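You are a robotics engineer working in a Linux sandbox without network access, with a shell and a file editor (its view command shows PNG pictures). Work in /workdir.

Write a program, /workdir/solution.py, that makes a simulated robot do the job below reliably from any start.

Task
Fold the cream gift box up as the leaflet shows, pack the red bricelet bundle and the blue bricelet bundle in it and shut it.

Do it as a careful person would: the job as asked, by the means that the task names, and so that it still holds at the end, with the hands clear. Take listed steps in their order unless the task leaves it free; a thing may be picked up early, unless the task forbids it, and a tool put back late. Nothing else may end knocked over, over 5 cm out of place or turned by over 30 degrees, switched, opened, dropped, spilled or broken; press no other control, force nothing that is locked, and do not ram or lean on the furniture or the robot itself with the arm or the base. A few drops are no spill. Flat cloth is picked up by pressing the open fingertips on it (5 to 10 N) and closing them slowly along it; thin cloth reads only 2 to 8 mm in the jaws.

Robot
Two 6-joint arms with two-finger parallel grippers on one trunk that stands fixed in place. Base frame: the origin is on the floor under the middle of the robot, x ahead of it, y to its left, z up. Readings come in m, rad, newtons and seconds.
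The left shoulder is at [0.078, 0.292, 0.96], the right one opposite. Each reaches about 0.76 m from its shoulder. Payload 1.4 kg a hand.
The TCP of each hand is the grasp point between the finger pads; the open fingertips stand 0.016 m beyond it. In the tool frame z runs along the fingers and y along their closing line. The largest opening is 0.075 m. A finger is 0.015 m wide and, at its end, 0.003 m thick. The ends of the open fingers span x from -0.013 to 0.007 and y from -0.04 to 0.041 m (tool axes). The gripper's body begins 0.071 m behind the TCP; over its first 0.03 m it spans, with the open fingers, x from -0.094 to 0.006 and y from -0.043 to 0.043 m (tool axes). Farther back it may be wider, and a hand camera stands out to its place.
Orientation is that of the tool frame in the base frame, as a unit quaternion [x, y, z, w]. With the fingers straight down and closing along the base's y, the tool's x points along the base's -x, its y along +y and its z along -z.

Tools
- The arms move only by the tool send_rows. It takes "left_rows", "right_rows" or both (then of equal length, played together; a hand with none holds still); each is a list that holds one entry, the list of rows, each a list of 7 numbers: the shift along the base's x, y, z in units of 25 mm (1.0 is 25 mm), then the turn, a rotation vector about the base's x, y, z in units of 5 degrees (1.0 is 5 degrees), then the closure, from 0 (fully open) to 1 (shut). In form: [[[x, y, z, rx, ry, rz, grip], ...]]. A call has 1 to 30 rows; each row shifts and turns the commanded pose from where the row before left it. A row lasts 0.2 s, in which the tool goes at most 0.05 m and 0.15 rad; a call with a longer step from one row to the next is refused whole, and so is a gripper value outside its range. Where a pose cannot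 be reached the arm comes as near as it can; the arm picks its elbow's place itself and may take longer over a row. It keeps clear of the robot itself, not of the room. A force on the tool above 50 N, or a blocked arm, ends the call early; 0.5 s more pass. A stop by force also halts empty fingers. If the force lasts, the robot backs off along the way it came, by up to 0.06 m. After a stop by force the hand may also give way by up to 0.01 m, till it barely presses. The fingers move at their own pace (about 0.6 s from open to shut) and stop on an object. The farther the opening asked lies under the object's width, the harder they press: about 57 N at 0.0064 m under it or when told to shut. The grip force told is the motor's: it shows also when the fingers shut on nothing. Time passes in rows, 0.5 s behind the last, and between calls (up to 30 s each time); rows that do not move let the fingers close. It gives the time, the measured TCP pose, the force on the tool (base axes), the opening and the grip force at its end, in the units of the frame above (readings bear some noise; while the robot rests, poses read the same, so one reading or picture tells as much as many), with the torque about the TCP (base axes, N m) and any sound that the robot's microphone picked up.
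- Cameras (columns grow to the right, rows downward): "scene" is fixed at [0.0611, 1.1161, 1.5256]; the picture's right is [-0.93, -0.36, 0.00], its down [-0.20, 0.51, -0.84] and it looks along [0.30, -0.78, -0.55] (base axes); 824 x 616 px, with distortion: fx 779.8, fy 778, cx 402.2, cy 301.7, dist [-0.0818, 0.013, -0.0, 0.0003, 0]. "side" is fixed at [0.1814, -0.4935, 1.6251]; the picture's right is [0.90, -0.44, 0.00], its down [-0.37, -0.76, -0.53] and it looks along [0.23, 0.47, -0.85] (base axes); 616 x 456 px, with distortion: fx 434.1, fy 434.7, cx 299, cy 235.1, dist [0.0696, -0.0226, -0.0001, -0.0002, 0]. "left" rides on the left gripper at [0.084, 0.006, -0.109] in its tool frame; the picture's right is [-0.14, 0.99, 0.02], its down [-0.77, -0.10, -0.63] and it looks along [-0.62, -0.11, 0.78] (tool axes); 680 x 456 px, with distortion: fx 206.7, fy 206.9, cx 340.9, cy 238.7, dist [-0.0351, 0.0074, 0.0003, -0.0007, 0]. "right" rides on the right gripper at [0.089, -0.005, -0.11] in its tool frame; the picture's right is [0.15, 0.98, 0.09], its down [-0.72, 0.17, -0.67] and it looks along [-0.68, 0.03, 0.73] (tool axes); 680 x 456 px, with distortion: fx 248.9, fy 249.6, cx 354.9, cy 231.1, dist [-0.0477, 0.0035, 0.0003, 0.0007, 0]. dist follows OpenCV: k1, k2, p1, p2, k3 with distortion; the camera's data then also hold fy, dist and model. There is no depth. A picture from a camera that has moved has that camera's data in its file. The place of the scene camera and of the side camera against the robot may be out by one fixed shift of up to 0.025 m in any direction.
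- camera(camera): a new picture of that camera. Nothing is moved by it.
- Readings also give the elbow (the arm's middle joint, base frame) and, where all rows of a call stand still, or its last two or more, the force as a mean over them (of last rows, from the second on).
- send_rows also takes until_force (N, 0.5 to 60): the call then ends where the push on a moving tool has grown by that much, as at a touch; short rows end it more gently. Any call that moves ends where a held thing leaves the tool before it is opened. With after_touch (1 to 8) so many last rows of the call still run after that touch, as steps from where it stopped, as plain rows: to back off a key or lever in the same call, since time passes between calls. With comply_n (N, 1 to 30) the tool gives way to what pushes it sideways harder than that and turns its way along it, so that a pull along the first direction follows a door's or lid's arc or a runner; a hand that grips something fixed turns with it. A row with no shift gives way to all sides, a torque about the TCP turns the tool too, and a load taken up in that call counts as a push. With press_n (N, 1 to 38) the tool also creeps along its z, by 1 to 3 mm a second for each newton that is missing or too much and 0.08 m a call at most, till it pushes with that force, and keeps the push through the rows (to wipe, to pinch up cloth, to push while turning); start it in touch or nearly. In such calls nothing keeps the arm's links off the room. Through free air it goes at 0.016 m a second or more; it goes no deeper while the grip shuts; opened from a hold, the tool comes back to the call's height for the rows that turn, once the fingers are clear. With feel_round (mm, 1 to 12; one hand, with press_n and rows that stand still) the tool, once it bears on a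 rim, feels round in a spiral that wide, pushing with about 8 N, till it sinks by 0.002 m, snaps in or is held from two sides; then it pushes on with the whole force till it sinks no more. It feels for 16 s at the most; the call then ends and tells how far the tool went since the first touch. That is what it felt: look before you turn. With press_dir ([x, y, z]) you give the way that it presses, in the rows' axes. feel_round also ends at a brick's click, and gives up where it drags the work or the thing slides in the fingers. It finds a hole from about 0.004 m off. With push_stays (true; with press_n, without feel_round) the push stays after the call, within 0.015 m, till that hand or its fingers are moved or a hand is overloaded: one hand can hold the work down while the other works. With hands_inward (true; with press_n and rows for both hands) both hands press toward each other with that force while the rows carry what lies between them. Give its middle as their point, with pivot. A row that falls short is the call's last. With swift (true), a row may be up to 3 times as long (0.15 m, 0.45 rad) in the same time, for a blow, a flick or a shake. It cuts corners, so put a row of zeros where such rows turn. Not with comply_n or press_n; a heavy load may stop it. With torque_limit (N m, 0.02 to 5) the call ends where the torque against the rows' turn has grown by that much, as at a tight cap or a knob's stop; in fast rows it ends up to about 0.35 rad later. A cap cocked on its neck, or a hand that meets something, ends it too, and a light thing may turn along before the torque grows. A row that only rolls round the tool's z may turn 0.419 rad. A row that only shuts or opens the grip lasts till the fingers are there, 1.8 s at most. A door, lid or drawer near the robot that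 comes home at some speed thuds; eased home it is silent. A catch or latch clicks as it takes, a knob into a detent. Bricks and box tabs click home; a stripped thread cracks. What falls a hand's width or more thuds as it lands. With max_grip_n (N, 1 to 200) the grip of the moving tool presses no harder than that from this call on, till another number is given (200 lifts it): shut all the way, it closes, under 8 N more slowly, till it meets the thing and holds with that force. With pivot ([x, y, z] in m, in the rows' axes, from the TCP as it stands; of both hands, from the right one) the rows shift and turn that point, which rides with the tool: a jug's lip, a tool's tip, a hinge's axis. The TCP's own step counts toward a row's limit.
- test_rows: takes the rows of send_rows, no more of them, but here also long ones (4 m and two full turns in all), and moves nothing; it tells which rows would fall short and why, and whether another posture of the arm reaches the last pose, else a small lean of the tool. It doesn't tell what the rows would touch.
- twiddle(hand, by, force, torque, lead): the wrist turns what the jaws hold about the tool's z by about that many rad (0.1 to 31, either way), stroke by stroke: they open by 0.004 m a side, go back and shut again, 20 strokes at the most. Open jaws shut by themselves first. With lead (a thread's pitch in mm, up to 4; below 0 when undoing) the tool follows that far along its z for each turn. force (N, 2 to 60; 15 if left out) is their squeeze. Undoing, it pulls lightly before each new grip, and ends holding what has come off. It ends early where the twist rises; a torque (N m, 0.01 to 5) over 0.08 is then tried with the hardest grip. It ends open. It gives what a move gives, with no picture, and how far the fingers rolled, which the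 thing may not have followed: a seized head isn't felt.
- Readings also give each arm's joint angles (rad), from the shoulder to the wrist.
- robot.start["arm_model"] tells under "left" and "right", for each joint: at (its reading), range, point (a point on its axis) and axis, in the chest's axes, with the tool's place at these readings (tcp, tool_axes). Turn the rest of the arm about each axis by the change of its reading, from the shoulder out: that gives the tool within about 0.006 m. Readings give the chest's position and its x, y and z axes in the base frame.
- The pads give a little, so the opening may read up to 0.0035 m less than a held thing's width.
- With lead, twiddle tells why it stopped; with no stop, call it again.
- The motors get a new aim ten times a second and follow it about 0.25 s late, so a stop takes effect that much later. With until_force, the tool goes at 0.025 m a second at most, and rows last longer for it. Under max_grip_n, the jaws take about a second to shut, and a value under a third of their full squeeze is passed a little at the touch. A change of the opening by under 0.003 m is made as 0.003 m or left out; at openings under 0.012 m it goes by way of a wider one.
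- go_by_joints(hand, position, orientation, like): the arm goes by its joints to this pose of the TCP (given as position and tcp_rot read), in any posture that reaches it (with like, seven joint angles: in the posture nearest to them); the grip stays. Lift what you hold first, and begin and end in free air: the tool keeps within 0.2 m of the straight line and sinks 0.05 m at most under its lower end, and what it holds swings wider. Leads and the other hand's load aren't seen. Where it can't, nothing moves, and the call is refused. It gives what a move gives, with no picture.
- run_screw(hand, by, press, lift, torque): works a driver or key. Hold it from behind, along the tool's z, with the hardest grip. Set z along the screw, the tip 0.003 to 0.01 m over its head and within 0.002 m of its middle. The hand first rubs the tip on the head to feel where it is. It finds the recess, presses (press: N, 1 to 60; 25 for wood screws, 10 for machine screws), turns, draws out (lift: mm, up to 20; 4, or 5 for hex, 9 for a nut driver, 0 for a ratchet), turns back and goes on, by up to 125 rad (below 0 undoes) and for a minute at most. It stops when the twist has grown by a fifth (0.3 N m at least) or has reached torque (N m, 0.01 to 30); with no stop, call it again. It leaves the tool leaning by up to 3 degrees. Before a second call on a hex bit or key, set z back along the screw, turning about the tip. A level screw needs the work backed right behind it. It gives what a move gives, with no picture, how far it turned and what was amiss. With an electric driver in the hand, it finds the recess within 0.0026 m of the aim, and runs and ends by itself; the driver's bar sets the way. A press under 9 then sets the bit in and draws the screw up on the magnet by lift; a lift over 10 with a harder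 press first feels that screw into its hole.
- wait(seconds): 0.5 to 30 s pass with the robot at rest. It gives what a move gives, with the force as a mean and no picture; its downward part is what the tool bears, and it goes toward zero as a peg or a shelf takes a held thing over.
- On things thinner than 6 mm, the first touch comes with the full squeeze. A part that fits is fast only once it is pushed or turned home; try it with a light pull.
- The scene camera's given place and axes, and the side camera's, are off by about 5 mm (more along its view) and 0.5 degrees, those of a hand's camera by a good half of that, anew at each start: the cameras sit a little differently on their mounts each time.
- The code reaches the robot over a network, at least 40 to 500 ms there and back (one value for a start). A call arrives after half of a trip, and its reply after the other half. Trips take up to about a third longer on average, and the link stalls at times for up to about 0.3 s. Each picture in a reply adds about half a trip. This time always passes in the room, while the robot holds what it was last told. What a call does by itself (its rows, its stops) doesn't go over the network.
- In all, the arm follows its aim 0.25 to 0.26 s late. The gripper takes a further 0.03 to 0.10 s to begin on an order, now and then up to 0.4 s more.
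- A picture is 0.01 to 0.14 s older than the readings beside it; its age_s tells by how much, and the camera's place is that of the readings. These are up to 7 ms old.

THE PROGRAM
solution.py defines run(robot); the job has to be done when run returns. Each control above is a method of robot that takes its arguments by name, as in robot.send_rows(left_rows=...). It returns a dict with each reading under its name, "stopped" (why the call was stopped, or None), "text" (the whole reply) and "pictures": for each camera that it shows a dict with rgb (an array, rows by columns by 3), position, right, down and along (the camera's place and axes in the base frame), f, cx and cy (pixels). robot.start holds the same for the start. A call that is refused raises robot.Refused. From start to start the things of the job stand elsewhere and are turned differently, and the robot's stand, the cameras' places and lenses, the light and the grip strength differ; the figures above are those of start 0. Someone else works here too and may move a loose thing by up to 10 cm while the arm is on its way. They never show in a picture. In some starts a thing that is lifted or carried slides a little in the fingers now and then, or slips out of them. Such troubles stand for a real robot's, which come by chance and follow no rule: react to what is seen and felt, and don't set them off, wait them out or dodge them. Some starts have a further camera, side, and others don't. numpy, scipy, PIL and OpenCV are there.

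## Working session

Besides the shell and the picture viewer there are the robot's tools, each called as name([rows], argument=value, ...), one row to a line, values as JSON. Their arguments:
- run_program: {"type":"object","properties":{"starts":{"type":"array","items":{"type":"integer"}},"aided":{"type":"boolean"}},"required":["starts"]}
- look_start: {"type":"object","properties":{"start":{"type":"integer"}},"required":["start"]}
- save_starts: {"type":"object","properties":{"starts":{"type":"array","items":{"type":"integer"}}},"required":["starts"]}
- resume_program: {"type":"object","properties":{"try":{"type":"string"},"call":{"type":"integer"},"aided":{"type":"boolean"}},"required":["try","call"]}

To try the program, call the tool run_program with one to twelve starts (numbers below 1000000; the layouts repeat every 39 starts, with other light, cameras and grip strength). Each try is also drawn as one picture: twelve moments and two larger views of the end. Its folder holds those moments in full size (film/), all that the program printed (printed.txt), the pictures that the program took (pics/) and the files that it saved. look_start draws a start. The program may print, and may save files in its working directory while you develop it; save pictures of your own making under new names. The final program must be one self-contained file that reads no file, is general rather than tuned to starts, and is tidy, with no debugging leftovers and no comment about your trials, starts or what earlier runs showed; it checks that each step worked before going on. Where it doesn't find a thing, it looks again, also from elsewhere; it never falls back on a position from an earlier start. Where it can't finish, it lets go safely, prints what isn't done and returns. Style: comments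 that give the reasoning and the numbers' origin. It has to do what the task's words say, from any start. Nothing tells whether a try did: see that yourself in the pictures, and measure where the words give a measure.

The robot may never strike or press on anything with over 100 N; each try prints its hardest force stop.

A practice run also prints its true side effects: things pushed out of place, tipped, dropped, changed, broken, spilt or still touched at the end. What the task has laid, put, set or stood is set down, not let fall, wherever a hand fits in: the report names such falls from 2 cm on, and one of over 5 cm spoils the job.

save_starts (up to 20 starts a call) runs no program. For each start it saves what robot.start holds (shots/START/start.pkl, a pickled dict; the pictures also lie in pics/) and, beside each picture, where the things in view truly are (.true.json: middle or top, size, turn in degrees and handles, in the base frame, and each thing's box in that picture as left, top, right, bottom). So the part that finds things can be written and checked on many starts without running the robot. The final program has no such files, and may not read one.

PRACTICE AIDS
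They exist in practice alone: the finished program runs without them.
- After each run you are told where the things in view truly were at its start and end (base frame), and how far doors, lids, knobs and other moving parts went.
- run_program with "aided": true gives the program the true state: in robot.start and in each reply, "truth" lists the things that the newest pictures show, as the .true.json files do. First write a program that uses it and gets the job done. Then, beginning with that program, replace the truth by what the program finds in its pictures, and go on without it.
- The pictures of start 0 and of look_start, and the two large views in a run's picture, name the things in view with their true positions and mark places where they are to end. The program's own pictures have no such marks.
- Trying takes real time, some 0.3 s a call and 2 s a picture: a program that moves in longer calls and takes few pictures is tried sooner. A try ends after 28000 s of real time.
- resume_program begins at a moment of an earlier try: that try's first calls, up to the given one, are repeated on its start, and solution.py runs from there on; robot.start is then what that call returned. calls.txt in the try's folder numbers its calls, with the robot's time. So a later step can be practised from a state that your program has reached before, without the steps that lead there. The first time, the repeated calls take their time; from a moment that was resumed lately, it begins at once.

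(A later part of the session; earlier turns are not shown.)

```bash
cd /workdir && cat src/h_job.py src/f_bench.py
```

```text
# --------------------------------------------------------------------------------------
# The job
# --------------------------------------------------------------------------------------

class Step(NamedTuple):
    name: str
    act: object       # makes the moves
    done: object      # tells, after a look, whether they worked
    creases: list     # the creases to measure in that look, with the angles they may have
    poses: list       # (role, tip, axes): the poses that are hardest to reach
    rests: list       # places that need the table under them
    room: np.ndarray  # places that have to be free of other things


class Planner:
    """Chooses where the box is to lie for each step: it is too long for any one place to do."""

    SHIFT_COST = 0.4   # sliding the box is worth it for this much less strain

    def __init__(self, bench, steps):
        self.bench, self.steps = bench, steps
        grid = np.array(list(product(span(0.28, 0.56, 0.01), span(-0.32, 0.14, 0.02), span(-30, 30, 5))))
        self.centres = grid * [1, bench.box.way, 0] + UP * bench.table.height
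        self.yaws = grid[:, 2]
        self.costs = [self.cost(step, self.centres, self.yaws) for step in steps]

    def placed(self, points, centres, yaws):
        return centres[..., None, :] + np.array(points) @ self.bench.box.axes_at(yaws).swapaxes(-1, -2)

    def cost(self, step, centres, yaws):
        box, table = self.bench.box, self.bench.table
        turns = box.axes_at(yaws)
        cost = 0.1 * (yaws / 30)**2 + (yaws / 28)**4
        for role, tip, axes in step.poses:
            cost += self.bench.hands[role].hand.strain(centres + turns @ tip, turns @ axes * [1, box.way, 1])
        inside = table.inside[map_cells(self.placed(step.rests, centres, yaws))].min(axis=1)
        free = table.free[map_cells(self.placed(step.room, centres, yaws))].min(axis=1)
        return cost + 4 * np.maximum(0, 1 - inside / 0.03)**2 + 10 * np.maximum(0, 1 - free / 0.02)**2

    def plan(self, first):
        """Centre and yaw for each step from `first` on; None for as long as the box may stay."""
        box = self.bench.box
        centres, yaws = np.vstack([self.centres, box.centre]), np.r_[self.yaws, box.yaw]
        to_go = [np.zeros(len(yaws))]
        for step, cost in zip(self.steps[first:][::-1], self.costs[first:][::-1]):
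            cost = np.r_[cost, self.cost(step, centres[-1:], yaws[-1:])]
            to_go.append(cost + np.minimum(to_go[-1], to_go[-1].min() + self.SHIFT_COST))
        choice, plan = -1, []
        for cost in to_go[:0:-1]:
            if cost[choice] > cost.min() + self.SHIFT_COST:
                choice = cost.argmin()
            plan.append((centres[choice], yaws[choice]))
        return plan


class Job(Bench):

    def list_steps(self):
        """The leaflet's steps, with the packing put in before the lid is shut."""
        box, folds = self.box, Folds(self)
        flat = edge_stations(box.pattern.outline, 0.015)[0] @ box.pattern.outline
        flat = np.vstack([flat, box.pattern.outline])
        walled = flat.copy()
        tray = flat[:, 1] < folds.lid_start + 0.005
        walled[tray, 0] = np.clip(flat[tray, 0], -box.width / 2 - 0.02, box.width / 2 + 0.02)
        locked = np.maximum(walled, at(-1, -box.depth / 2 - 0.02))
        middles = [NONE, at(0, folds.lid_start + 0.06)]
        steps = []

        def add(name, act, done, creases, poses, rests, room):
            low = [tip for _, tip, _ in poses if tip[2] < 0.02]
            steps.append(Step(name, act, done, creases, poses, middles + rests, np.vstack([room, *rests, *low])))

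        def within(name, low, high):
            return lambda: low <= box.folds[name] <= high

        def add_panel(name, act, crease_name, grips, role, height, low, high, room, further=()):
            crease, axes, held = grips
            add(name, act, within(crease_name, low, high), [{crease_name: span(0, 120, 2)}, *further],
                [(role, crease.at(height, 0), axes), (1 - role, held, holding(1 - role))],
                [held, crease.at(height + 0.02, 0)], room)

        for side, name in ((NEAR, "near"), (FAR, "far")):
            add_panel(f"the {name} side wall up", partial(folds.wall, side), ("wall", side),
                      folds.wall_grips(side), TRAY, box.height, 84, 120, flat,
                      [{(ear, side): span(-60, 30, 5)} for ear in ("front ear", "back ear")])
        for side, end in ((FAR, 1), (NEAR, 1), (NEAR, -1), (FAR, -1)):
            ear = "back ear" if end > 0 else "front ear", side
            add(f"a {ear[0]} in", partial(folds.ear, side, end), within(ear, 82, 120), [{ear: span(-60, 120, 3)}],
                [(TRAY, *folds.ear_pose(side, end, angle)) for angle in (10, 165)] + [(LID, *folds.ear_holder())],
                [], walled)
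        wall, floor = folds.front_grips()
        front = [{"front": span(0, 96, 8), "rim": span(0, 90, 30), "inner": span(0, 105, 21)},
                 {"front": span(0, 96, 2)}]
        at_rim = TRAY, folds.rim, astride(0)
        add("the front wall up", folds.bend_front,
            lambda: box.folds["front"] > 15 and box.folds["rim"] + box.folds["inner"] > 45, front,
            [(LID, *wall), (LID, *floor), (TRAY, folds.front.at(2 * box.height + 0.03, 0), astride(-45)),
             (TRAY, folds.front.at(1.7 * box.height, 90), astride(-5))], [wall[0]], walled)
        add("the inner wall's tabs home", folds.lock_front, lambda: self.rig.clicks >= 2, front,
            [(LID, *floor), at_rim], [folds.rim], walled)
        lid = [{"back": span(0, 30, 3), "lid": span(-21, 12, 3)}, {"flap": span(0, 120, 2)}]
        add("the back wall up", folds.bend_back, lambda: True, lid,
            [at_rim, (LID, at(0, folds.lid_end + box.height + 0.01), astride(45)),
             (LID, at(0, box.depth / 2, box.height + box.depth), astride(45))], [folds.rim], locked)
        add_panel("the lid's flap in", folds.lid_flap, "flap", folds.flap_grips(), LID, folds.flap, 52, 120, locked)
        for side, name in ((NEAR, "near"), (FAR, "far")):
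            add_panel(f"the lid's {name} wing in", partial(folds.lid_wing, side), ("wing", side),
                      folds.wing_grips(side), LID, folds.wing, 88, 120, locked)
        for colour in COLOURS:
            add(f"the {colour} bundle packed", partial(self.pack, colour), lambda c=colour: c not in self.bundles, [],
                [(role, at(0.03, 0, 0.06), stance(END[role], END[role] * 10)) for role in (TRAY, LID)], [], locked)
        add("the lid shut", folds.shut, lambda: box.folds["back"] + box.folds["lid"] > 172,
            [{"back": span(0, 90, 15), "lid": span(0, 96, 6)}],
            [at_rim, (LID, at(0, folds.lid_end + 0.02), astride(45)),
             (LID, at(0, 0, box.height + 0.07), astride(55)),
             (TRAY, at(0, -box.depth / 2, box.height + 0.1), astride(5))], [folds.rim], locked)
        return steps

    def grips(self, centre, yaw):
        """A place for each hand to press on while it slides the box to this pose."""
        box = self.box
        lid_start = box.depth / 2 + box.height
        places = [at(-0.015, 0.01), at(-0.015, lid_start + 0.06)]
        if max(box.folds.values()) < 5:
            places = [at(x, y) for x in (-0.05, 0, 0.05)
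                      for y in span(-lid_start - 0.02, lid_start + box.depth, 0.04)]
        places = np.array(places)
        track = np.array([box.to_base(places), places @ box.axes_at(yaw).T + centre])
        costs = [np.sum(own.hand.strain(track, self.sliding(own.hand))
                        + 20 * (self.table.inside[map_cells(track)] < 0.02), axis=0) for own in self.hands]
        # Side by side, 0.2 m apart, the hands have a good lever and are out of each other's way.
        apart = ((track[:, None, :, 1] - track[:, :, None, 1]) * box.way).min(axis=0)
        lever = norm(places[None] - places[:, None])
        cost = (costs[0][:, None] + costs[1][None] + (np.maximum(0, 0.12 - apart) / 0.05)**2
                + ((lever - 0.22) / 0.1)**2)
        return places[list(np.unravel_index(cost.argmin(), cost.shape))]

    @staticmethod
    def sliding(hand):
        return stance(hand.outward * 0.5 - AHEAD, hand.outward * 32 - AHEAD * 8)

    def next_stage(self, centre, yaw):
        """Poses for one slide toward a goal that keeps the box on the table and off other things."""
        box, table = self.box, self.table
        corners = box.footprint()
        middle = corners.mean(axis=0)
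        here, goal = box.to_base(middle), centre + box.axes_at(yaw) @ middle
        direct = here + (goal - here) * min(1, 0.16 / max(norm(goal - here), 1e-6))
        parts = np.linspace(0, 1, 7)
        best = np.inf, None
        for x, y, share in product(span(-0.08, 0.08, 0.02), span(-0.08, 0.08, 0.02), (1, 0.5, 0)):
            yaws = box.yaw + parts * share * np.clip(yaw - box.yaw, -35, 35)
            middles = here + np.outer(parts, direct + [x, y, 0] - here)
            track = middles[:, None] + (corners - middle) @ box.axes_at(yaws).swapaxes(1, 2)
            free = table.free[map_cells(track)]
            crowding = np.maximum(0, 0.012 - free).sum(axis=1)
            overhang = np.maximum(0, 0.04 - table.inside[map_cells(middles)])
            cost = (norm(middles[-1] - goal) + np.radians(abs(yaw - yaws[-1])) * 0.25
                    + 20 * (crowding.max() - crowding[0] + overhang.max() - overhang[0]))
            if cost < best[0]:
                best = cost, (middles - box.axes_at(yaws) @ middle, yaws, track.reshape(-1, 3))
        return best[1]

    def slide(self, centres, yaws):
        """Press two fingertips on the card and lead it through these poses."""
        box = self.box
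        grips = dict(zip((own.hand for own in self.hands), self.grips(centres[-1], yaws[-1])))
        tracks = {hand: centres + box.axes_at(yaws) @ grip for hand, grip in grips.items()}
        self.rig.move({hand: [To(track[0] + UP * 0.015, self.sliding(hand), 0.0, over=track[0, 2] + HIGH,
                                 finger=NONE)] for hand, track in tracks.items()}, speed=0.15)
        # The card rubs on the table with about 0.4 of the push.
        self.rig.move({hand: [To(track[0], rows=3), To(push=-UP * 5)]
                       + [To(place, push=unit(place - before) * 2 - UP * 5, rows=3)
                          for before, place in zip(track, track[1:])] for hand, track in tracks.items()})
        box.centre, box.yaw = centres[-1], yaws[-1]
        self.rig.move({hand: [To(hand.tip, push=NONE, rows=3), To(hand.tip + UP * HIGH)] for hand in tracks})

    def make_ready(self, planner, index):
        """Bring the box to where this step can be done, after moving bundles out of the way."""
        box = self.box
        for _ in range(8):
            plan = planner.plan(index)
            rooms = [planner.placed(step.room, *pose) for step, pose in zip(planner.steps[index:], plan)]
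            centre, yaw = plan[0]
            there = norm(centre - box.centre) < 0.006 and abs(yaw - box.yaw) < 2
            if not there:
                centres, yaws, swept = self.next_stage(centre, yaw)
                rooms[0] = np.vstack([rooms[0], swept])
            in_the_way = [colour for colour, bundle in self.bundles.items()
                          if norm(level(rooms[0][:, None] - bundle.spine())).min() < 0.05]
            if in_the_way:
                self.put_aside(in_the_way[0], np.vstack(rooms))
            elif there:
                return
            else:
                self.slide(centres, yaws)
            self.look()

    def gripping(self, hand, bundle, height=0.0):
        """Strain and axes of the best way to take a bundle across its band from above."""
        best = np.inf, None
        home = unit(level(hand.arm.shoulder - bundle.centre))
        across = np.cross(UP, bundle.along)
        for camera, lean, roll in product((1, -1), (0, 10, 20, 28), (0, 5)):
            # A lean along the bundle leaves the pads flat on its sides; one across it does not.
            axes = stance(bundle.along * camera, bundle.along * lean * np.sign(home @ bundle.along)
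                          + across * roll * np.sign(home @ across))
            strain = hand.strain(bundle.centre[None] + UP * height, axes)[0] + (lean / 45)**2 + roll / 20
            if strain < best[0]:
                best = strain, axes
        return best

    def rake(self, hand, bundle):
        """Draw a bundle that lies too far out toward the shoulder, with a finger set behind it."""
        home = unit(level(hand.arm.shoulder - bundle.centre))
        across = np.cross(UP, bundle.along)
        pull, half = (across, BUNDLE_WIDTH / 2) if abs(home @ across) > 0.4 else (bundle.along, BUNDLE_LENGTH / 2)
        pull = pull * np.sign(home @ pull)
        camera = np.cross(UP, pull)
        axes = stance(camera * np.sign(camera @ home), home * 32)
        behind = bundle.centre - pull * (half + 0.03) + UP * 0.008
        hand.move(To(behind, axes, 0.0, over=behind[2] + 0.06, finger=NONE), speed=0.15)
        hand.move(To(behind + pull * 0.11), To(behind + pull * 0.09), To(behind + pull * 0.09 + UP * 0.07), speed=0.04)

    def pick(self, colour):
        """Take a bundle, gently. Gives the hand and the bundle as it lay."""
        for _ in range(5):
            bundle = self.bundles[colour] = self.look_at_bundle(colour, self.bundles[colour].centre)
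            hand = self.nearer_hand(bundle.centre)
            strain, axes = self.gripping(hand, bundle)
            if strain > 1.2:
                self.rake(hand, bundle)
                continue
            grip = bundle.centre + UP * GRIP_HEIGHT
            hand.move(To(grip + UP * 0.07, axes, WIDE, over=grip[2] + HIGH, finger=NONE), To(rows=1), speed=0.15)
            # It may have been moved while the hand was on its way.
            seen = see_bundle(View(self.rig, hand.name), colour, bundle.centre)
            if not seen or norm(seen.centre - bundle.centre) > 0.007 or abs(seen.along @ bundle.along) < cos(7):
                continue
            hand.move(To(grip), speed=0.06)
            hand.move(To(jaws=0.0, rows=1), To(rows=8), max_grip_n=GRIP_FORCE)
            NOTE("grip", hand.opening * 1000)
            if self.holds(hand):
                return hand, Bundle(level(hand.tip) + UP * bundle.centre[2], bundle.along)
            self.let_go(hand)
        raise Setback(f"the {colour} bundle could not be taken")

    @staticmethod
    def holds(hand):
        return abs(hand.opening - BUNDLE_WIDTH) < 0.008

    def let_go(self, hand):
        hand.move(To(jaws=BUNDLE_WIDTH + 0.008, rows=1), To(rows=3))
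        hand.move(To(level(hand.aim) + UP * (self.table.height + HIGH)), speed=0.05, max_grip_n=200)

    def carry(self, hand, bundle, goal):
        """Carry the held bundle as low as the box allows, set it down at the goal and let go."""
        start, axes = hand.aim, hand.axes
        end = goal.centre + UP * GRIP_HEIGHT
        parts = np.linspace(0, 1, 21)
        path = start + np.outer(parts, end - start)
        swing = wrapped(heading(goal.along) - heading(bundle.along), 180)
        swing = min((swing - 180, swing, swing + 180), key=lambda swing: abs(swing) / 1000
                    + hand.strain(path, yawed(parts * swing) @ axes).max())
        # Each place on the way has to clear what is within the bundle's reach of it.
        edges = self.box.to_base(self.box.edges(self.box.frames(self.box.folds))[0][0])
        tops = np.where(norm(level(path[:, None] - edges)) < 0.11, edges[:, 2], self.table.height).max(axis=1)
        path[:, 2] = tops + 0.012 + GRIP_HEIGHT
        way = [To(place, yawed(part * swing) @ axes) for place, part in zip(path, parts)]
        try:
            hand.move(*way, To(rows=1), speed=0.07)
            hand.move(To(hand.aim + 0.8 * level(end - hand.tip)), To(rows=1))
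            NOTE("above", hand.opening * 1000)
            hand.move(To(level(hand.aim) + UP * (end[2] - 0.002)), To(rows=1), speed=0.04)
            NOTE("down", hand.opening * 1000)
        finally:
            self.let_go(hand)

    def put_aside(self, colour, needed):
        """Lay a bundle down where it is farthest from all places that are still needed."""
        hand, bundle = self.pick(colour)
        blocked = covered([self.box.to_base(self.box.pattern.outline)])
        others = [other.spine() for name, other in self.bundles.items() if name != colour]
        blocked[map_cells(np.vstack([needed, *others]))] = True
        blocked = cv2.morphologyEx(blocked.astype(np.uint8), cv2.MORPH_CLOSE, np.ones((61, 61))) > 0
        room = np.minimum.reduce([clearance_map(blocked), self.table.inside + 0.01, self.table.free])
        places = MAP[::3, ::3].reshape(-1, 3) + UP * self.table.height
        reach = norm(level(places - hand.arm.shoulder))
        places = places[(reach > 0.25) & (reach < 0.46) & (places[:, 0] > 0.27) & (places @ hand.outward > 0)]
        best = -np.inf, None
        for along in yawed(np.arange(0, 180, 15)) @ AHEAD:
            merit = (np.minimum(room[map_cells(Bundle(places, along).spine())].min(axis=1), 0.09)
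                     - 0.05 * norm(places - bundle.centre) + 0.003 * abs(along @ bundle.along))
            if merit.max() > best[0]:
                best = merit.max(), Bundle(places[merit.argmax()], along)
        self.bundles[colour] = best[1]
        self.carry(hand, bundle, best[1])

    def pack(self, colour):
        """Lay a bundle lengthwise in the tray, clear of the side wall where a wing is to go."""
        box = self.box
        hand, bundle = self.pick(colour)
        side = FAR if hand is self.hands[TRAY].hand else NEAR
        self.carry(hand, bundle, Bundle(box.to_base(at(side * (0.25 * box.width - 0.007), 0.006, CARD)), box.axes @ Y))
        del self.bundles[colour]

    def attempt(self, name, action, tries):
        """Try an action till it tells that it has worked; after each failure, free the hands."""
        for again in range(tries):
            try:
                if action(again):
                    return True
                print(f"{name}: not yet as it should be")
            except (Setback, self.rig.robot.Refused) as trouble:
                print(f"{name}: {trouble}")
                self.rig.free_hands(self.table.height + 0.12 if self.table else 0.95)
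        return False

    def do_step(self, planner, index, again):
        step = planner.steps[index]
        if again:
            self.look(*step.creases)
            if step.done():
                return True
        self.make_ready(planner, index)
        step.act()
        self.look(*step.creases)
        return step.done()
# --------------------------------------------------------------------------------------
# Looking, and moving things about on the table
# --------------------------------------------------------------------------------------

# Poses for pictures, for the left hand and mirrored for the right one: fingertip (x, y, z),
# heading of the camera's side, lean (x, y). The first set, at the height where the hands
# begin, takes in the whole table. The second, with z over the table, spreads over the places
# and leans of the work, so that each joint's error shows.
SURVEY_POSES = [((0.33, 0.48, 0.95), 255, (0, 0)), ((0.42, 0.42, 0.95), 180, (-22, 0)),
                ((0.38, 0.14, 0.95), 180, (-20, 5)), ((0.30, 0.12, 0.95), 90, (0, 5)),
                ((0.30, 0.36, 0.95), 135, (0, 0))]
GAUGE_POSES = [((0.45, 0.28, 0.12), 100, (0, 10)), ((0.44, 0.16, 0.10), 180, (-5, 35)),
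               ((0.42, 0.02, 0.10), 90, (-5, 25)), ((0.29, -0.02, 0.12), 90, (0, 15)),
               ((0.35, -0.08, 0.10), 180, (-10, 35)), ((0.38, 0.04, 0.16), 170, (-28, 0)),
               ((0.40, 0.13, 0.14), 235, (-8, -5)), ((0.33, 0.08, 0.14), 55, (0, 0)),
               ((0.32, 0.20, 0.11), 170, (-12, 0))]
COLOURS = ("red", "blue")
TRAY, LID = 0, 1  # the hand at the tray's end of the blank, and the one at the lid's end
HIGH = 0.085      # a fingertip this far over the table passes over all walls


class Bench:
    """The robot at its table, with what it knows of the box and the bundles."""

    def __init__(self, robot):
        self.rig = Rig(robot)
        self.box = self.table = None
        self.hands = []      # the tray's and the lid's hand, in the frame of the box
        self.bundles = {}    # those that still lie on the table

    def stand_back(self):
        self.rig.move({hand: [To(AHEAD * 0.3 + hand.outward * 0.42 + UP * 0.95, stance(-AHEAD), WIDE,
                                 over=0.95, finger=NONE)] for hand in self.rig.hands}, speed=0.2)

    def tour(self, poses, height=0.0):
        """A picture of each hand's camera from each of these poses."""
        views = []
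        for hand in self.rig.hands:
            mirror = AHEAD + hand.outward + UP
            for tip, camera, lean in poses:
                axes = stance(yawed(camera) @ AHEAD * mirror, np.r_[lean, 0] * mirror)
                hand.move(To(tip * mirror + UP * height, axes, over=0), To(rows=1), speed=0.2)
                views.append(View(self.rig, hand.name))
            self.stand_back()
        return views

    def survey(self):
        """Find the blank; from its outline, its size, the table's height and the arms' errors."""
        rig = self.rig
        self.stand_back()
        fixed = [View(rig, name) for name in ("scene", "side") if name in rig.robot.start["pictures"]]
        views = self.tour(SURVEY_POSES)
        found = find_blank(fixed + views)
        if not found:
            raise Setback("the blank is not to be seen")
        pattern, centre, yaw = found
        views += self.tour(GAUGE_POSES, centre[2])
        for _ in range(2):
            sightings, pattern = sight_blank(views, pattern, centre, yaw)
            if any(sum(s.view.hand is hand for s in sightings) < 7 for hand in rig.hands):
                raise Setback("too few pictures show the blank at one place")
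            centre, yaw, scale, scatter = calibrate(rig.hands, sightings, centre, yaw)
            pattern = Pattern(*pattern.size * scale)
        if scatter > 0.005:
            raise Setback("the pictures disagree on the blank's place")
        for sighting in sight_blank(fixed, pattern, centre, yaw, resize=False)[0]:
            rig.fixed_cameras[sighting.view.name] = sighting.camera(centre, yaw)
        for view in views:
            view.place()
        self.box = Box(pattern, centre, yaw)
        self.hands = [BoxHand(hand, self.box) for hand in rig.hands[::-self.box.way]]
        places = [spot_bundle(views, colour, centre[2], self.in_reach()) for colour in COLOURS]
        self.table = Table(views, self.box, places)
        self.bundles = {colour: self.look_at_bundle(colour, place) for colour, place in zip(COLOURS, places)}

    def in_reach(self):
        return np.any([norm(level(MAP - hand.arm.shoulder)) < 0.72 for hand in self.rig.hands], axis=0)

    def nearer_hand(self, place):
        return min(self.rig.hands, key=lambda hand: norm(place - hand.arm.shoulder))

    def box_views(self, height=0.13):
        """Pictures of the box from two sides, which between them fix every panel's angle."""
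        box = self.box
        ways = {}
        for own, y, camera in zip(self.hands, (-0.09, 0.2), (0.4, 4)):
            hand = own.hand
            tip = box.to_base(LEFT * y) + UP * height
            # Each hand keeps to where it has room, however the box lies.
            sideways = np.clip(tip @ hand.outward, box.to_base(LEFT * 0.055) @ hand.outward + 0.13, 0.45)
            tip = AHEAD * np.clip(tip[0], 0.33, 0.47) + hand.outward * sideways + UP * tip[2]
            axes = stance(hand.outward * camera - AHEAD, hand.outward * 8 - AHEAD * 5)
            ways[hand] = [To(tip, axes, WIDE, over=tip[2], finger=NONE), To(rows=1)]
        self.rig.move(ways, speed=0.2)
        return [View(self.rig, name) for name in ("left", "right", *self.rig.fixed_cameras)]

    def look(self, *creases):
        """Find the box again, and with it the angles of these creases (name: angles to try)."""
        box = self.box
        for height, reach, swing in ((0.13, 0.03, 8), (0.19, 0.14, 40)):
            tracker = Tracker(box, self.box_views(height))
            tracker.shift(reach, swing, 0.005)
            for step in (0.002, 0.0007):
                tracker.shift(3 * step, np.degrees(3 * step / 0.2), step)
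                for choices in creases:
                    tracker.bend(choices)
            if tracker.quality() > 0.2:
                return tracker.views
        raise Setback("the box is not where, or not as, it should be")

    def look_at_bundle(self, colour, place):
        """The bundle as a hand sees it from above; if it is gone, it is sought on the whole table."""
        for attempt in range(3):
            if attempt:
                self.stand_back()
                place = spot_bundle(self.tour(SURVEY_POSES), colour, self.table.height,
                                    self.in_reach() & (self.table.inside > 0))
            hand = self.nearer_hand(place)
            home = level(hand.arm.shoulder - place)
            # The fingertips stay beyond the bundle, out of the camera's way to it.
            lean = unit(home) * np.interp(norm(home), [0.35, 0.62], [0, 38])
            axes = stance(yawed(25 * attempt * (-1)**attempt) @ home, lean)
            hand.move(To(place - axes @ [0.02, 0, 0.17], axes, WIDE, over=place[2] + 0.13, finger=NONE),
                      To(rows=1), speed=0.2)
            bundle = see_bundle(View(self.rig, hand.name), colour, place)
            if bundle:
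                return bundle
        raise Setback(f"the {colour} bundle is not to be seen")
```

```bash
cd /workdir && cat src/d_see.py src/e_table.py
```

```text
# --------------------------------------------------------------------------------------
# Pictures
# --------------------------------------------------------------------------------------

CELL = 0.004
# The part of the room that the arms reach, as a map with rows along x and columns along y.
MAP = np.stack(np.meshgrid(np.arange(0.04, 0.9, CELL), np.arange(-0.8, 0.8, CELL), [0.0],
                           indexing="ij"), axis=-1)[:, :, 0]


def map_cells(points):
    """Rows and columns of the map for these points."""
    cells = np.rint((points[..., :2] - MAP[0, 0, :2]) / CELL).astype(int)
    return tuple(np.moveaxis(np.clip(cells, 0, np.array(MAP.shape[:2]) - 1), -1, 0))


def sample(image, pixels):
    """The image's values at these pixel positions; 0 outside it."""
    grid = pixels.reshape(len(pixels), -1, 2).astype(np.float32)
    values = cv2.remap(image, grid, None, cv2.INTER_LINEAR)
    return values.reshape(pixels.shape[:-1] + image.shape[2:])


class View:
    """A picture, freed of distortion, with the place of its camera."""

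    def __init__(self, rig, name):
        self.name = name
        reply = rig.robot.camera(camera=name)
        rig.reply = {**rig.reply, **reply}
        picture = reply["pictures"][name]
        self.focus = np.array([picture["f"], picture.get("fy", picture["f"])])
        self.middle = np.array([picture["cx"], picture["cy"]])
        lens = np.vstack([np.c_[np.diag(self.focus), self.middle], UP])
        distortion = np.array(picture.get("dist", np.zeros(5)), float)
        rgb = np.ascontiguousarray(picture["rgb"], np.uint8)
        self.rgb = cv2.undistort(rgb, lens, distortion)
        # On a log scale a step between two things is the same in any light.
        self.log = np.log(self.rgb + np.float32(12))
        self.origin = np.array(picture["position"], float)
        self.axes = Rotation.from_matrix(
            np.column_stack([picture[key] for key in ("right", "down", "along")])).as_matrix()
        self.hand = next((hand for hand in rig.hands if hand.name == name), None)
        if self.hand:
            tcp, axes = self.reading = self.hand.reading()
            self.on_tool = (self.origin - tcp) @ axes, axes.T @ self.axes
            self.place()
        elif name in rig.fixed_cameras:
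            self.origin, self.axes = rig.fixed_cameras[name]
        self.clear = self.clear_of(np.vstack([hand.balls() for hand in rig.hands]))
        self.clear *= cv2.undistort(np.ones_like(self.clear), lens, distortion)

    def place(self):
        """Put a hand's camera where it truly was, by what is known of the arm's errors."""
        tcp, axes = self.hand.corrected(*self.reading)
        self.origin = tcp + axes @ (self.on_tool[0] + self.hand.mount[:3])
        self.axes = axes @ from_rotvec(self.hand.mount[3:]) @ self.on_tool[1]

    def clear_of(self, balls):
        """1 for each pixel that looks past all the balls and the shoulder plate, else 0."""
        rows, columns = self.rgb.shape[:2]
        pixels = np.stack(np.meshgrid(np.arange(1.5, columns, 4), np.arange(1.5, rows, 4)), -1)
        offsets, radii = balls[:, :3] - self.origin, balls[:, 3]
        outside = norm(offsets) > radii + 0.025  # not the camera's own housing
        grazing = np.sqrt(norm(offsets[outside])**2 - radii[outside]**2)
        rays = self.rays(pixels)
        clear = np.all(rays @ offsets[outside].T < grazing, axis=-1)
        enter, leave = np.sort((SHOULDER_PLATE[:, None, None] - self.origin) / (rays + 1e-12), axis=0)
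        clear &= np.maximum(enter.max(axis=-1), 0) > leave.min(axis=-1)
        return cv2.resize(clear.astype(np.float32), (columns, rows))

    def rays(self, pixels):
        slopes = (pixels - self.middle) / self.focus
        return unit(slopes @ self.axes[:, :2].T + self.axes[:, 2])

    def project(self, points):
        local = (points - self.origin) @ self.axes
        return local[..., :2] / np.maximum(local[..., 2:], 1e-3) * self.focus + self.middle

    def shows(self, pixels):
        return sample(self.clear, pixels) > 0.99

    def from_above(self, height):
        """The picture laid on the map at this height, and the cells that it shows."""
        pixels = self.project(MAP + UP * height)
        return sample(self.log, pixels), self.shows(pixels)

    def crossings(self, points, directions):
        """Pixels of points on edges, and the unit steps in the picture across these edges."""
        pixels = self.project(points)
        along = unit(self.project(points + directions * 0.001) - pixels)
        return pixels, along[..., ::-1] * [-1, 1]

    def edge_field(self, blur):
        """For each pixel, how clear an edge runs there (0 to 1), at twice the angle of its step.

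        Doubling the angle makes light-to-dark and dark-to-light alike: the shade on a wall
        may be either.
        """
        along_x, along_y = (cv2.Sobel(self.log, cv2.CV_32F, *order, scale=1 / 8)
                            for order in ((1, 0), (0, 1)))
        xx, yy, xy = (cv2.GaussianBlur(dot(a, b), (0, 0), 0.7)
                      for a, b in ((along_x, along_x), (along_y, along_y), (along_x, along_y)))
        # Grain and wood figure make steps of some 2 % a pixel, edges of 10 % and more.
        field = np.dstack([xx - yy, 2 * xy]) / (xx + yy + 0.08**2)[..., None]
        return cv2.GaussianBlur(field, (0, 0), blur)

    def edge_evidence(self, field, points, directions):
        """How well the picture bears out an edge at each point, and whether it shows the point."""
        pixels, across = self.crossings(points, directions)
        x, y = across[..., 0], across[..., 1]
        shown = self.shows(pixels)
        return dot(sample(field, pixels), np.stack([x * x - y * y, 2 * x * y], -1)) * shown, shown


def slopes_of(image, shown, blur):
    """Steps per cell along x and y in a map, of the shown cells only."""
    inner = cv2.erode(shown.astype(np.uint8), np.ones((3, 3)))
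    return [cv2.GaussianBlur((slope.T * inner.T).T, (0, 0), blur)
            for slope in np.gradient(image, axis=(0, 1))]


def blank_scores(view, pattern, height, yaws):
    """For each yaw and map cell: how much of the outline has a step from light to dark on it."""
    image, shown = view.from_above(height)
    along_x, along_y = slopes_of(image[..., 1], shown, 2.0)
    # Every clear step counts alike, whatever its strength. By Gauss's theorem the sum of the
    # steps round the outline is the sum of their divergence inside it.
    strength = np.hypot(along_x, along_y) + 0.04
    sinks = -np.gradient(along_x / strength, axis=0) - np.gradient(along_y / strength, axis=1)
    reach = int(norm(pattern.outline).max() / CELL) + 2
    girth = norm(pattern.outline - np.roll(pattern.outline, 1, axis=0)).sum() / CELL
    scores = []
    for yaw in yaws:
        shape = np.zeros((2 * reach + 1,) * 2, np.float32)
        corners = (pattern.outline @ yawed(yaw).T)[:, 1::-1] / CELL + reach
        cv2.fillPoly(shape, [np.rint(corners).astype(np.int32)], 1 / girth)
        scores.append(cv2.filter2D(sinks, -1, shape, borderType=cv2.BORDER_CONSTANT))
    return np.array(scores)


def search_blank(views, pattern, height, yaws, slack=0.0, around=None):
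    """Place and yaw at which the flat blank best fits these views.

    The views may disagree by `slack`; with `around`, only 6 cm round that place is searched.
    """
    total = 0
    blot = np.ones((2 * int(slack / CELL) + 1,) * 2, np.uint8)
    for view in views:
        scores = blank_scores(view, pattern, height, yaws)
        total = total + 0.1 * scores + 0.9 * np.array([cv2.dilate(score, blot) for score in scores])
    if around is not None:
        total = total * (norm(MAP - level(around)) < 0.06)
    index, *cell = np.unravel_index(total.argmax(), total.shape)
    return MAP[tuple(cell)] + UP * height, yaws[index]


def nearest_steps(view, points, directions, reach):
    """Along the outline: the strongest step from light to dark within `reach` pixels."""
    pixels, across = view.crossings(points, directions)
    offsets = np.arange(-reach - 2, reach + 2.1, 0.5)
    lines = pixels[:, None] + offsets[:, None] * across[:, None]
    green = sample(view.rgb[..., 1].astype(np.float32), lines)
    shown = view.shows(lines)
    drops = (green[:, :-4] - green[:, 4:]) * (shown[:, :-4] & shown[:, 4:])
    offsets = offsets[2:-2]
    best = 1 + (drops * np.exp(-0.5 * (offsets / reach)**2))[:, 1:-1].argmax(axis=1)
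    before, peak, after = (drops[np.arange(len(best)), best + shift] for shift in (-1, 0, 1))
    vertex = np.clip((before - after) / np.minimum(before - 2 * peak + after, -1e-6), -2, 2)
    found = (peak > 0.08 * green[np.arange(len(best)), best]) & (before > 0) & (after > 0)
    return found, pixels + (offsets[best] + vertex / 4)[:, None] * across, across


class Sighting:
    """How the flat blank lies before one camera, from its outline in that one picture."""

    SPREAD = [0.03] * 3 + [0.06] * 3  # m and rad: how far off an arm's readings may be

    def __init__(self, view, centre, yaw):
        self.view, self.origin, self.axes = view, view.origin, view.axes
        self.centre, self.turn = centre, yawed(yaw)
        self.nudge = np.zeros(6)

    def posed(self, points, nudge):
        return points @ (from_rotvec(nudge[3:]) @ self.turn).T + self.centre + nudge[:3]

    def misses(self, points, nudge):
        pixels = self.view.project(self.posed(points[self.found], nudge))
        return dot(pixels - self.steps[self.found], self.across[self.found])

    def settle(self, points, directions, reaches):
        for reach in reaches:
            posed = self.posed(points, self.nudge)
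            self.found, self.steps, self.across = nearest_steps(
                self.view, posed, self.posed(points + directions, self.nudge) - posed, reach)
            self.nudge, self.covariance = fit(lambda nudge: self.misses(points, nudge), np.zeros(6),
                                              self.SPREAD, reach / 5, start=self.nudge)
        hits = np.sum(np.abs(self.misses(points, self.nudge)) < 1.5)
        shown = self.view.shows(self.view.project(self.posed(points, self.nudge))).sum()
        self.quality = hits / max(shown, 0.5 * len(points))

    def own_size(self, stations, size):
        """Depth and height that suit this picture best; the width sets the scale."""
        def misses(values):
            return self.misses(stations @ Pattern(size[0], *values[6:]).outline, values[:6])
        start = np.r_[self.nudge, size[1:]]
        return np.r_[size[0], fit(misses, start, self.SPREAD + [0.01, 0.005], 1.0)[0][6:]]

    def camera(self, centre, yaw):
        """Place and axes that the camera must have if the blank truly lies so."""
        place, turn = self.in_camera()
        axes = yawed(yaw) @ turn.T
        return centre - axes @ place, axes

    def in_camera(self):
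        return ((self.centre + self.nudge[:3] - self.origin) @ self.axes,
                self.axes.T @ from_rotvec(self.nudge[3:]) @ self.turn)


def sight_blank(views, pattern, centre, yaw, resize=True):
    """Sightings of the blank in the views that show it well, and the proportions they agree on."""
    sightings = [Sighting(view, *search_blank([view], pattern, centre[2], yaw + span(-8, 8, 4),
                                              around=centre)) for view in views]
    stations, directions = edge_stations(pattern.outline)
    for reaches in ((20, 14, 8), (12, 8, 5), (8, 5, 3), (3,)):
        for sighting in sightings:
            sighting.settle(stations @ pattern.outline, directions @ pattern.outline, reaches)
        if resize and len(reaches) > 1:
            best = sorted(sightings, key=lambda s: s.quality)[len(sightings) // 2:]
            pattern = Pattern(*np.median([s.own_size(stations, pattern.size) for s in best], axis=0))
    return [sighting for sighting in sightings if sighting.quality > 0.65], pattern


def find_blank(views):
    """Rough place, yaw and pattern of the flat blank, or None if fewer than three views agree."""
    # An ordinary table's height and a box for 0.12 m biscuits only start the fits off.
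    height, size = 0.74, np.array([0.165, 0.175, 0.05])
    rough = search_blank(views, Pattern(*size), height, np.arange(0, 360, 5), slack=0.016)[1]
    best, found = 0, None
    # The blank looks much the same from either end, so both ways round are fitted closely.
    for wider, deeper, turn in product((0.95, 1.05), (0.95, 1.05), (0, 180)):
        pattern = Pattern(*size * [wider, deeper, 1])
        centre, yaw = search_blank(views, pattern, height, rough + turn + span(-5, 5, 5), slack=0.016)
        sightings, pattern = sight_blank(views, pattern, centre, yaw)
        quality = sum(sighting.quality for sighting in sightings)
        if len(sightings) >= 3 and quality > best:
            best, found = quality, (pattern, centre, yaw)
    return found


def calibrate(hands, sightings, centre, yaw):
    """Fit the arms' errors so that all sightings put the blank at one place on a level table.

    Gives that place, the yaw, the blank's true scale and how far the sightings still scatter.
    """
    # The task's figures: arms off by degrees and millimetres, cameras by 3 mm and 0.3 degrees.
    spread = [0.04] * 6 + [0.015] * 3 + [0.01] * 3 + [0.003] * 3 + [0.005] * 3
    spread = np.r_[0.05, 0.05, 0.05, 10, 0.1, spread, spread]
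    # What this model of an arm cannot explain: 1.5 mm and 0.3 degrees.
    floor = np.diag([0.0015] * 3 + [0.005] * 3)**2
    weights = [np.linalg.cholesky(np.linalg.inv(s.covariance + floor)).T for s in sightings]

    def disagreements(values):
        for hand, own in zip(hands, values[5:].reshape(2, -1)):
            hand.flaws, hand.mount = own[:12], own[12:]
        rows = []
        for sighting in sightings:
            view = sighting.view
            view.place()
            place, turn = sighting.in_camera()
            rows.append(np.r_[view.origin + view.axes @ place * values[4] - values[:3],
                              to_rotvec(view.axes @ turn @ yawed(-values[3]))])
        return np.array(rows)

    values, _ = fit(lambda values: np.einsum("nij,nj->ni", weights, disagreements(values)).ravel(),
                    np.r_[centre, yaw, 1, np.zeros(36)], spread, 1.0, rounds=12)
    return values[:3], values[3], values[4], np.median(norm(disagreements(values)[:, :3]))


class Tracker:
    """Fits the model of the partly folded box to the edges in a few pictures."""

    def __init__(self, box, views):
        self.box, self.views = box, views
        self.sharp = [view.edge_field(1.2) for view in views]
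        self.soft = [view.edge_field(3.0) for view in views]

    def shift(self, reach, swing, step):
        """Move the model to the best place within `reach` and the best yaw within `swing`."""
        box = self.box
        frames = box.frames(box.folds)
        points, directions = box.edges(frames)
        seen = [box.in_sight(frames, points, box.from_base(view.origin)) for view in self.views]
        fields, every = (self.soft, 3) if step > 0.003 else (self.sharp, 1)
        # Turning about the middle of the edges, which lie up to 0.2 m from it.
        middle = level(points[0].mean(axis=0))
        places = box.to_base(middle) + np.array(list(product(*[span(-reach, reach, step)] * 2, [0])))
        yaws = box.yaw + span(-swing, swing, np.degrees(step / 0.2))
        scores = np.array([sum(
            view.edge_evidence(field, places[:, None] + (points[own][::every] - middle) @ axes.T,
                               directions[own][::every] @ axes.T)[0].sum(axis=1)
            for view, field, own in zip(self.views, fields, seen)) for axes in box.axes_at(yaws)])
        yaw, place = np.unravel_index(scores.argmax(), scores.shape)
        box.yaw = yaws[yaw]
        box.centre = places[place] - box.axes @ middle

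    def evidence(self, folds):
        """Summed evidence, and number of edge points in sight, for each set of folds."""
        box = self.box
        frames = box.frames({**box.folds, **folds})
        points, directions = box.edges(frames)
        total = count = 0
        for view, field in zip(self.views, self.sharp):
            evidence, shown = view.edge_evidence(field, box.to_base(points), directions @ box.axes.T)
            seen = shown & box.in_sight(frames, points, box.from_base(view.origin))
            total, count = total + (evidence * seen).sum(axis=1), count + seen.sum(axis=1)
        return total, count

    def bend(self, choices):
        """Set these creases to the best combination of the angles offered for them."""
        grids = np.meshgrid(*choices.values())
        folds = {name: grid.ravel() for name, grid in zip(choices, grids)}
        total, count = self.evidence(folds)
        # An edge that ought to show but does not counts against; a hidden one says nothing.
        best = np.argmax(total - 0.12 * count)
        self.box.folds.update({name: angles[best] for name, angles in folds.items()})

    def quality(self):
        total, count = self.evidence({})
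        return total[0] / max(count[0], 200)


# --------------------------------------------------------------------------------------
# The table and the bundles
# --------------------------------------------------------------------------------------

BUNDLE_LENGTH, BUNDLE_WIDTH, BUNDLE_HEIGHT = 0.116, 0.049, 0.025
GRIP_HEIGHT = 0.004  # of the fingertips over the bundle's underside
GRIP_FORCE = 5.0     # soft food is dented from about 7 N


class Bundle(NamedTuple):
    centre: np.ndarray  # under its middle, on what it lies on
    along: np.ndarray

    def spine(self):
        """Points on its middle line; no part of it is more than 0.035 m from them."""
        return self.centre[..., None, :] + self.along[..., None, :] * np.c_[[-0.035, 0, 0.035]]


def clearance_map(blocked):
    """For each map cell, the distance to the nearest blocked one."""
    return cv2.distanceTransform((~blocked).astype(np.uint8), cv2.DIST_L2, 5) * CELL


def covered(polygons):
    """The map cells under these polygons."""
    cells = np.zeros(MAP.shape[:2], np.uint8)
    for polygon in polygons:
        cv2.fillPoly(cells, [np.column_stack(map_cells(polygon)[::-1]).astype(np.int32)], 1)
    return cells > 0


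def median_of(layers, shown):
    """Cell by cell, the median of the layers that show the cell; 0 where none does."""
    layers, shown = np.array(layers), np.array(shown)[..., None]
    ranked = np.sort(np.where(shown, layers, np.inf), axis=0)
    count = shown.sum(axis=0, keepdims=True)
    middle = sum(np.take_along_axis(ranked, rank, axis=0) for rank in ((count - 1) // 2, count // 2))
    return np.where(count > 0, middle / 2, 0)[0].astype(np.float32)


class Table:
    """Maps of how far each place is inside the table's edges, and from what stands on it."""

    def __init__(self, views, box, bundles):
        self.height = box.centre[2]
        images, shown = zip(*(view.from_above(self.height) for view in views))
        # Only what lies at the table's height falls on the same cells in all pictures, so the
        # lines of the floor drop out of the median.
        slopes = median_of([np.dstack(slopes_of(image, own, 1.5)) for image, own in zip(images, shown)],
                           shown)
        loose = clearance_map(covered([box.to_base(box.pattern.outline)])) < 0.022
        for place in bundles:
            loose |= norm(MAP - level(place)) < 0.11
        slopes[loose] = 0
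        borne = np.array([box.centre, *bundles])
        front, self.inside = self.edge(slopes, borne, span(145, 215, 1))
        slopes[self.inside < 0.025] = 0
        for end in (-90, 90):
            near = slopes * (self.inside < 0.35)[..., None]
            self.inside = np.minimum(self.inside, self.edge(near, borne, front + end + span(-1, 1, 1))[1])
        # Any other clear edge is the foot of something; keep off it and all that is behind it.
        # Wood figure makes steps of up to 4 % a cell, the leaflet's foot of 15 % and more.
        feet = (norm(slopes) > 0.09) & (self.inside > 0.04) & (np.sum(shown, axis=0) >= 3)
        feet = cv2.morphologyEx(feet.astype(np.uint8), cv2.MORPH_OPEN, np.ones((2, 2)))
        self.free = clearance_map(np.cumsum(feet, axis=0) > 0)

    @staticmethod
    def edge(slopes, borne, headings):
        """The clearest straight edge that faces one of these headings, beyond the places borne.

        Gives its heading and each cell's distance inside it.
        """
        # It takes a 5 % step along 0.1 m to count; else the table runs on out of the map.
        best = 0.1 / CELL * 0.5, np.mean(headings), np.full(MAP.shape[:2], np.inf)
        for outward in headings:
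            normal = yawed(outward) @ AHEAD
            steps = slopes[..., :3] * normal[0] + slopes[..., 3:] * normal[1]
            distance = MAP @ normal - np.max(borne @ normal)
            cells = distance > 0.03
            rank = np.rint(distance[cells] / CELL).astype(int)
            strength = norm(steps[cells])**2
            votes = np.bincount(rank, strength / (strength + 0.04**2), minlength=1)
            if votes.max() > best[0]:
                best = votes.max(), outward, votes.argmax() * CELL - distance
        return best[1:]


def band_colour(log_rgb, colour):
    """How strongly a pixel has the colour of a bundle's band, on the log scale.

    Wood and wafers are reddish too, but have far more green than blue, which the band has not.
    """
    red, green, blue = np.moveaxis(log_rgb, -1, 0)
    return red - 1.6 * green + 0.6 * blue if colour == "red" else blue - red


def spot_bundle(views, colour, height, allowed):
    """The allowed place where the pictures show most of this band's colour."""
    total = count = 0
    for view in views:
        image, shown = view.from_above(height + BUNDLE_HEIGHT / 2)
        if np.any(shown & allowed):
            strength = band_colour(image, colour)
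            strength = np.clip(strength - np.median(strength[shown & allowed]) - 0.3, 0, 1) * shown
            total, count = total + cv2.GaussianBlur(strength, (0, 0), 3), count + shown
    strength = total / np.maximum(count, 3) * allowed
    return MAP.reshape(-1, 3)[strength.argmax()] + UP * height


def see_bundle(view, colour, near):
    """The bundle with this band within 0.12 m of a place, from a close picture; or None."""
    ticks = np.arange(-0.17, 0.17, 0.001)
    grid = near + np.stack(np.meshgrid(ticks, ticks, [0.8 * BUNDLE_HEIGHT], indexing="ij"), -1)[:, :, 0]
    pixels = view.project(grid)
    image, shown = sample(view.log, pixels), view.shows(pixels)
    strength = cv2.GaussianBlur(band_colour(image, colour), (0, 0), 1.5)
    within = shown & (norm(level(grid - near)) < 0.14)
    if not within.any():
        return None
    usual, peak = np.percentile(strength[within], [90, 99.9])
    if peak - usual < 0.2:
        return None
    # The white label parts the band: join patches less than 40 mm apart, and take the largest.
    band = within & (strength > usual + 0.55 * (peak - usual))
    labels = cv2.connectedComponents(cv2.dilate(band.astype(np.uint8), np.ones((41, 41))))[1]
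    band &= labels == np.bincount(labels[band]).argmax()
    points = grid[band]
    # The grooves between the wafers give the direction.
    along_x, along_y = slopes_of(image[..., :2], shown, 1.0)
    close = norm(grid - points.mean(axis=0)) < 0.05
    twice = np.sum(((along_x + 1j * along_y)**2)[close & (norm(grid - points.mean(axis=0)) > 0.03)])
    across = yawed(np.degrees(np.angle(twice)) / 2) @ AHEAD
    along = np.cross(across, UP)
    low, high = np.percentile(points @ np.c_[along, across], [1, 99], axis=0)
    if not (0.015 < (high - low)[0] < 0.06 and abs((high - low)[1] - BUNDLE_WIDTH) < 0.015):
        return None
    return Bundle(np.c_[along, across] @ (low + high) / 2 + UP * near[2], along)
```

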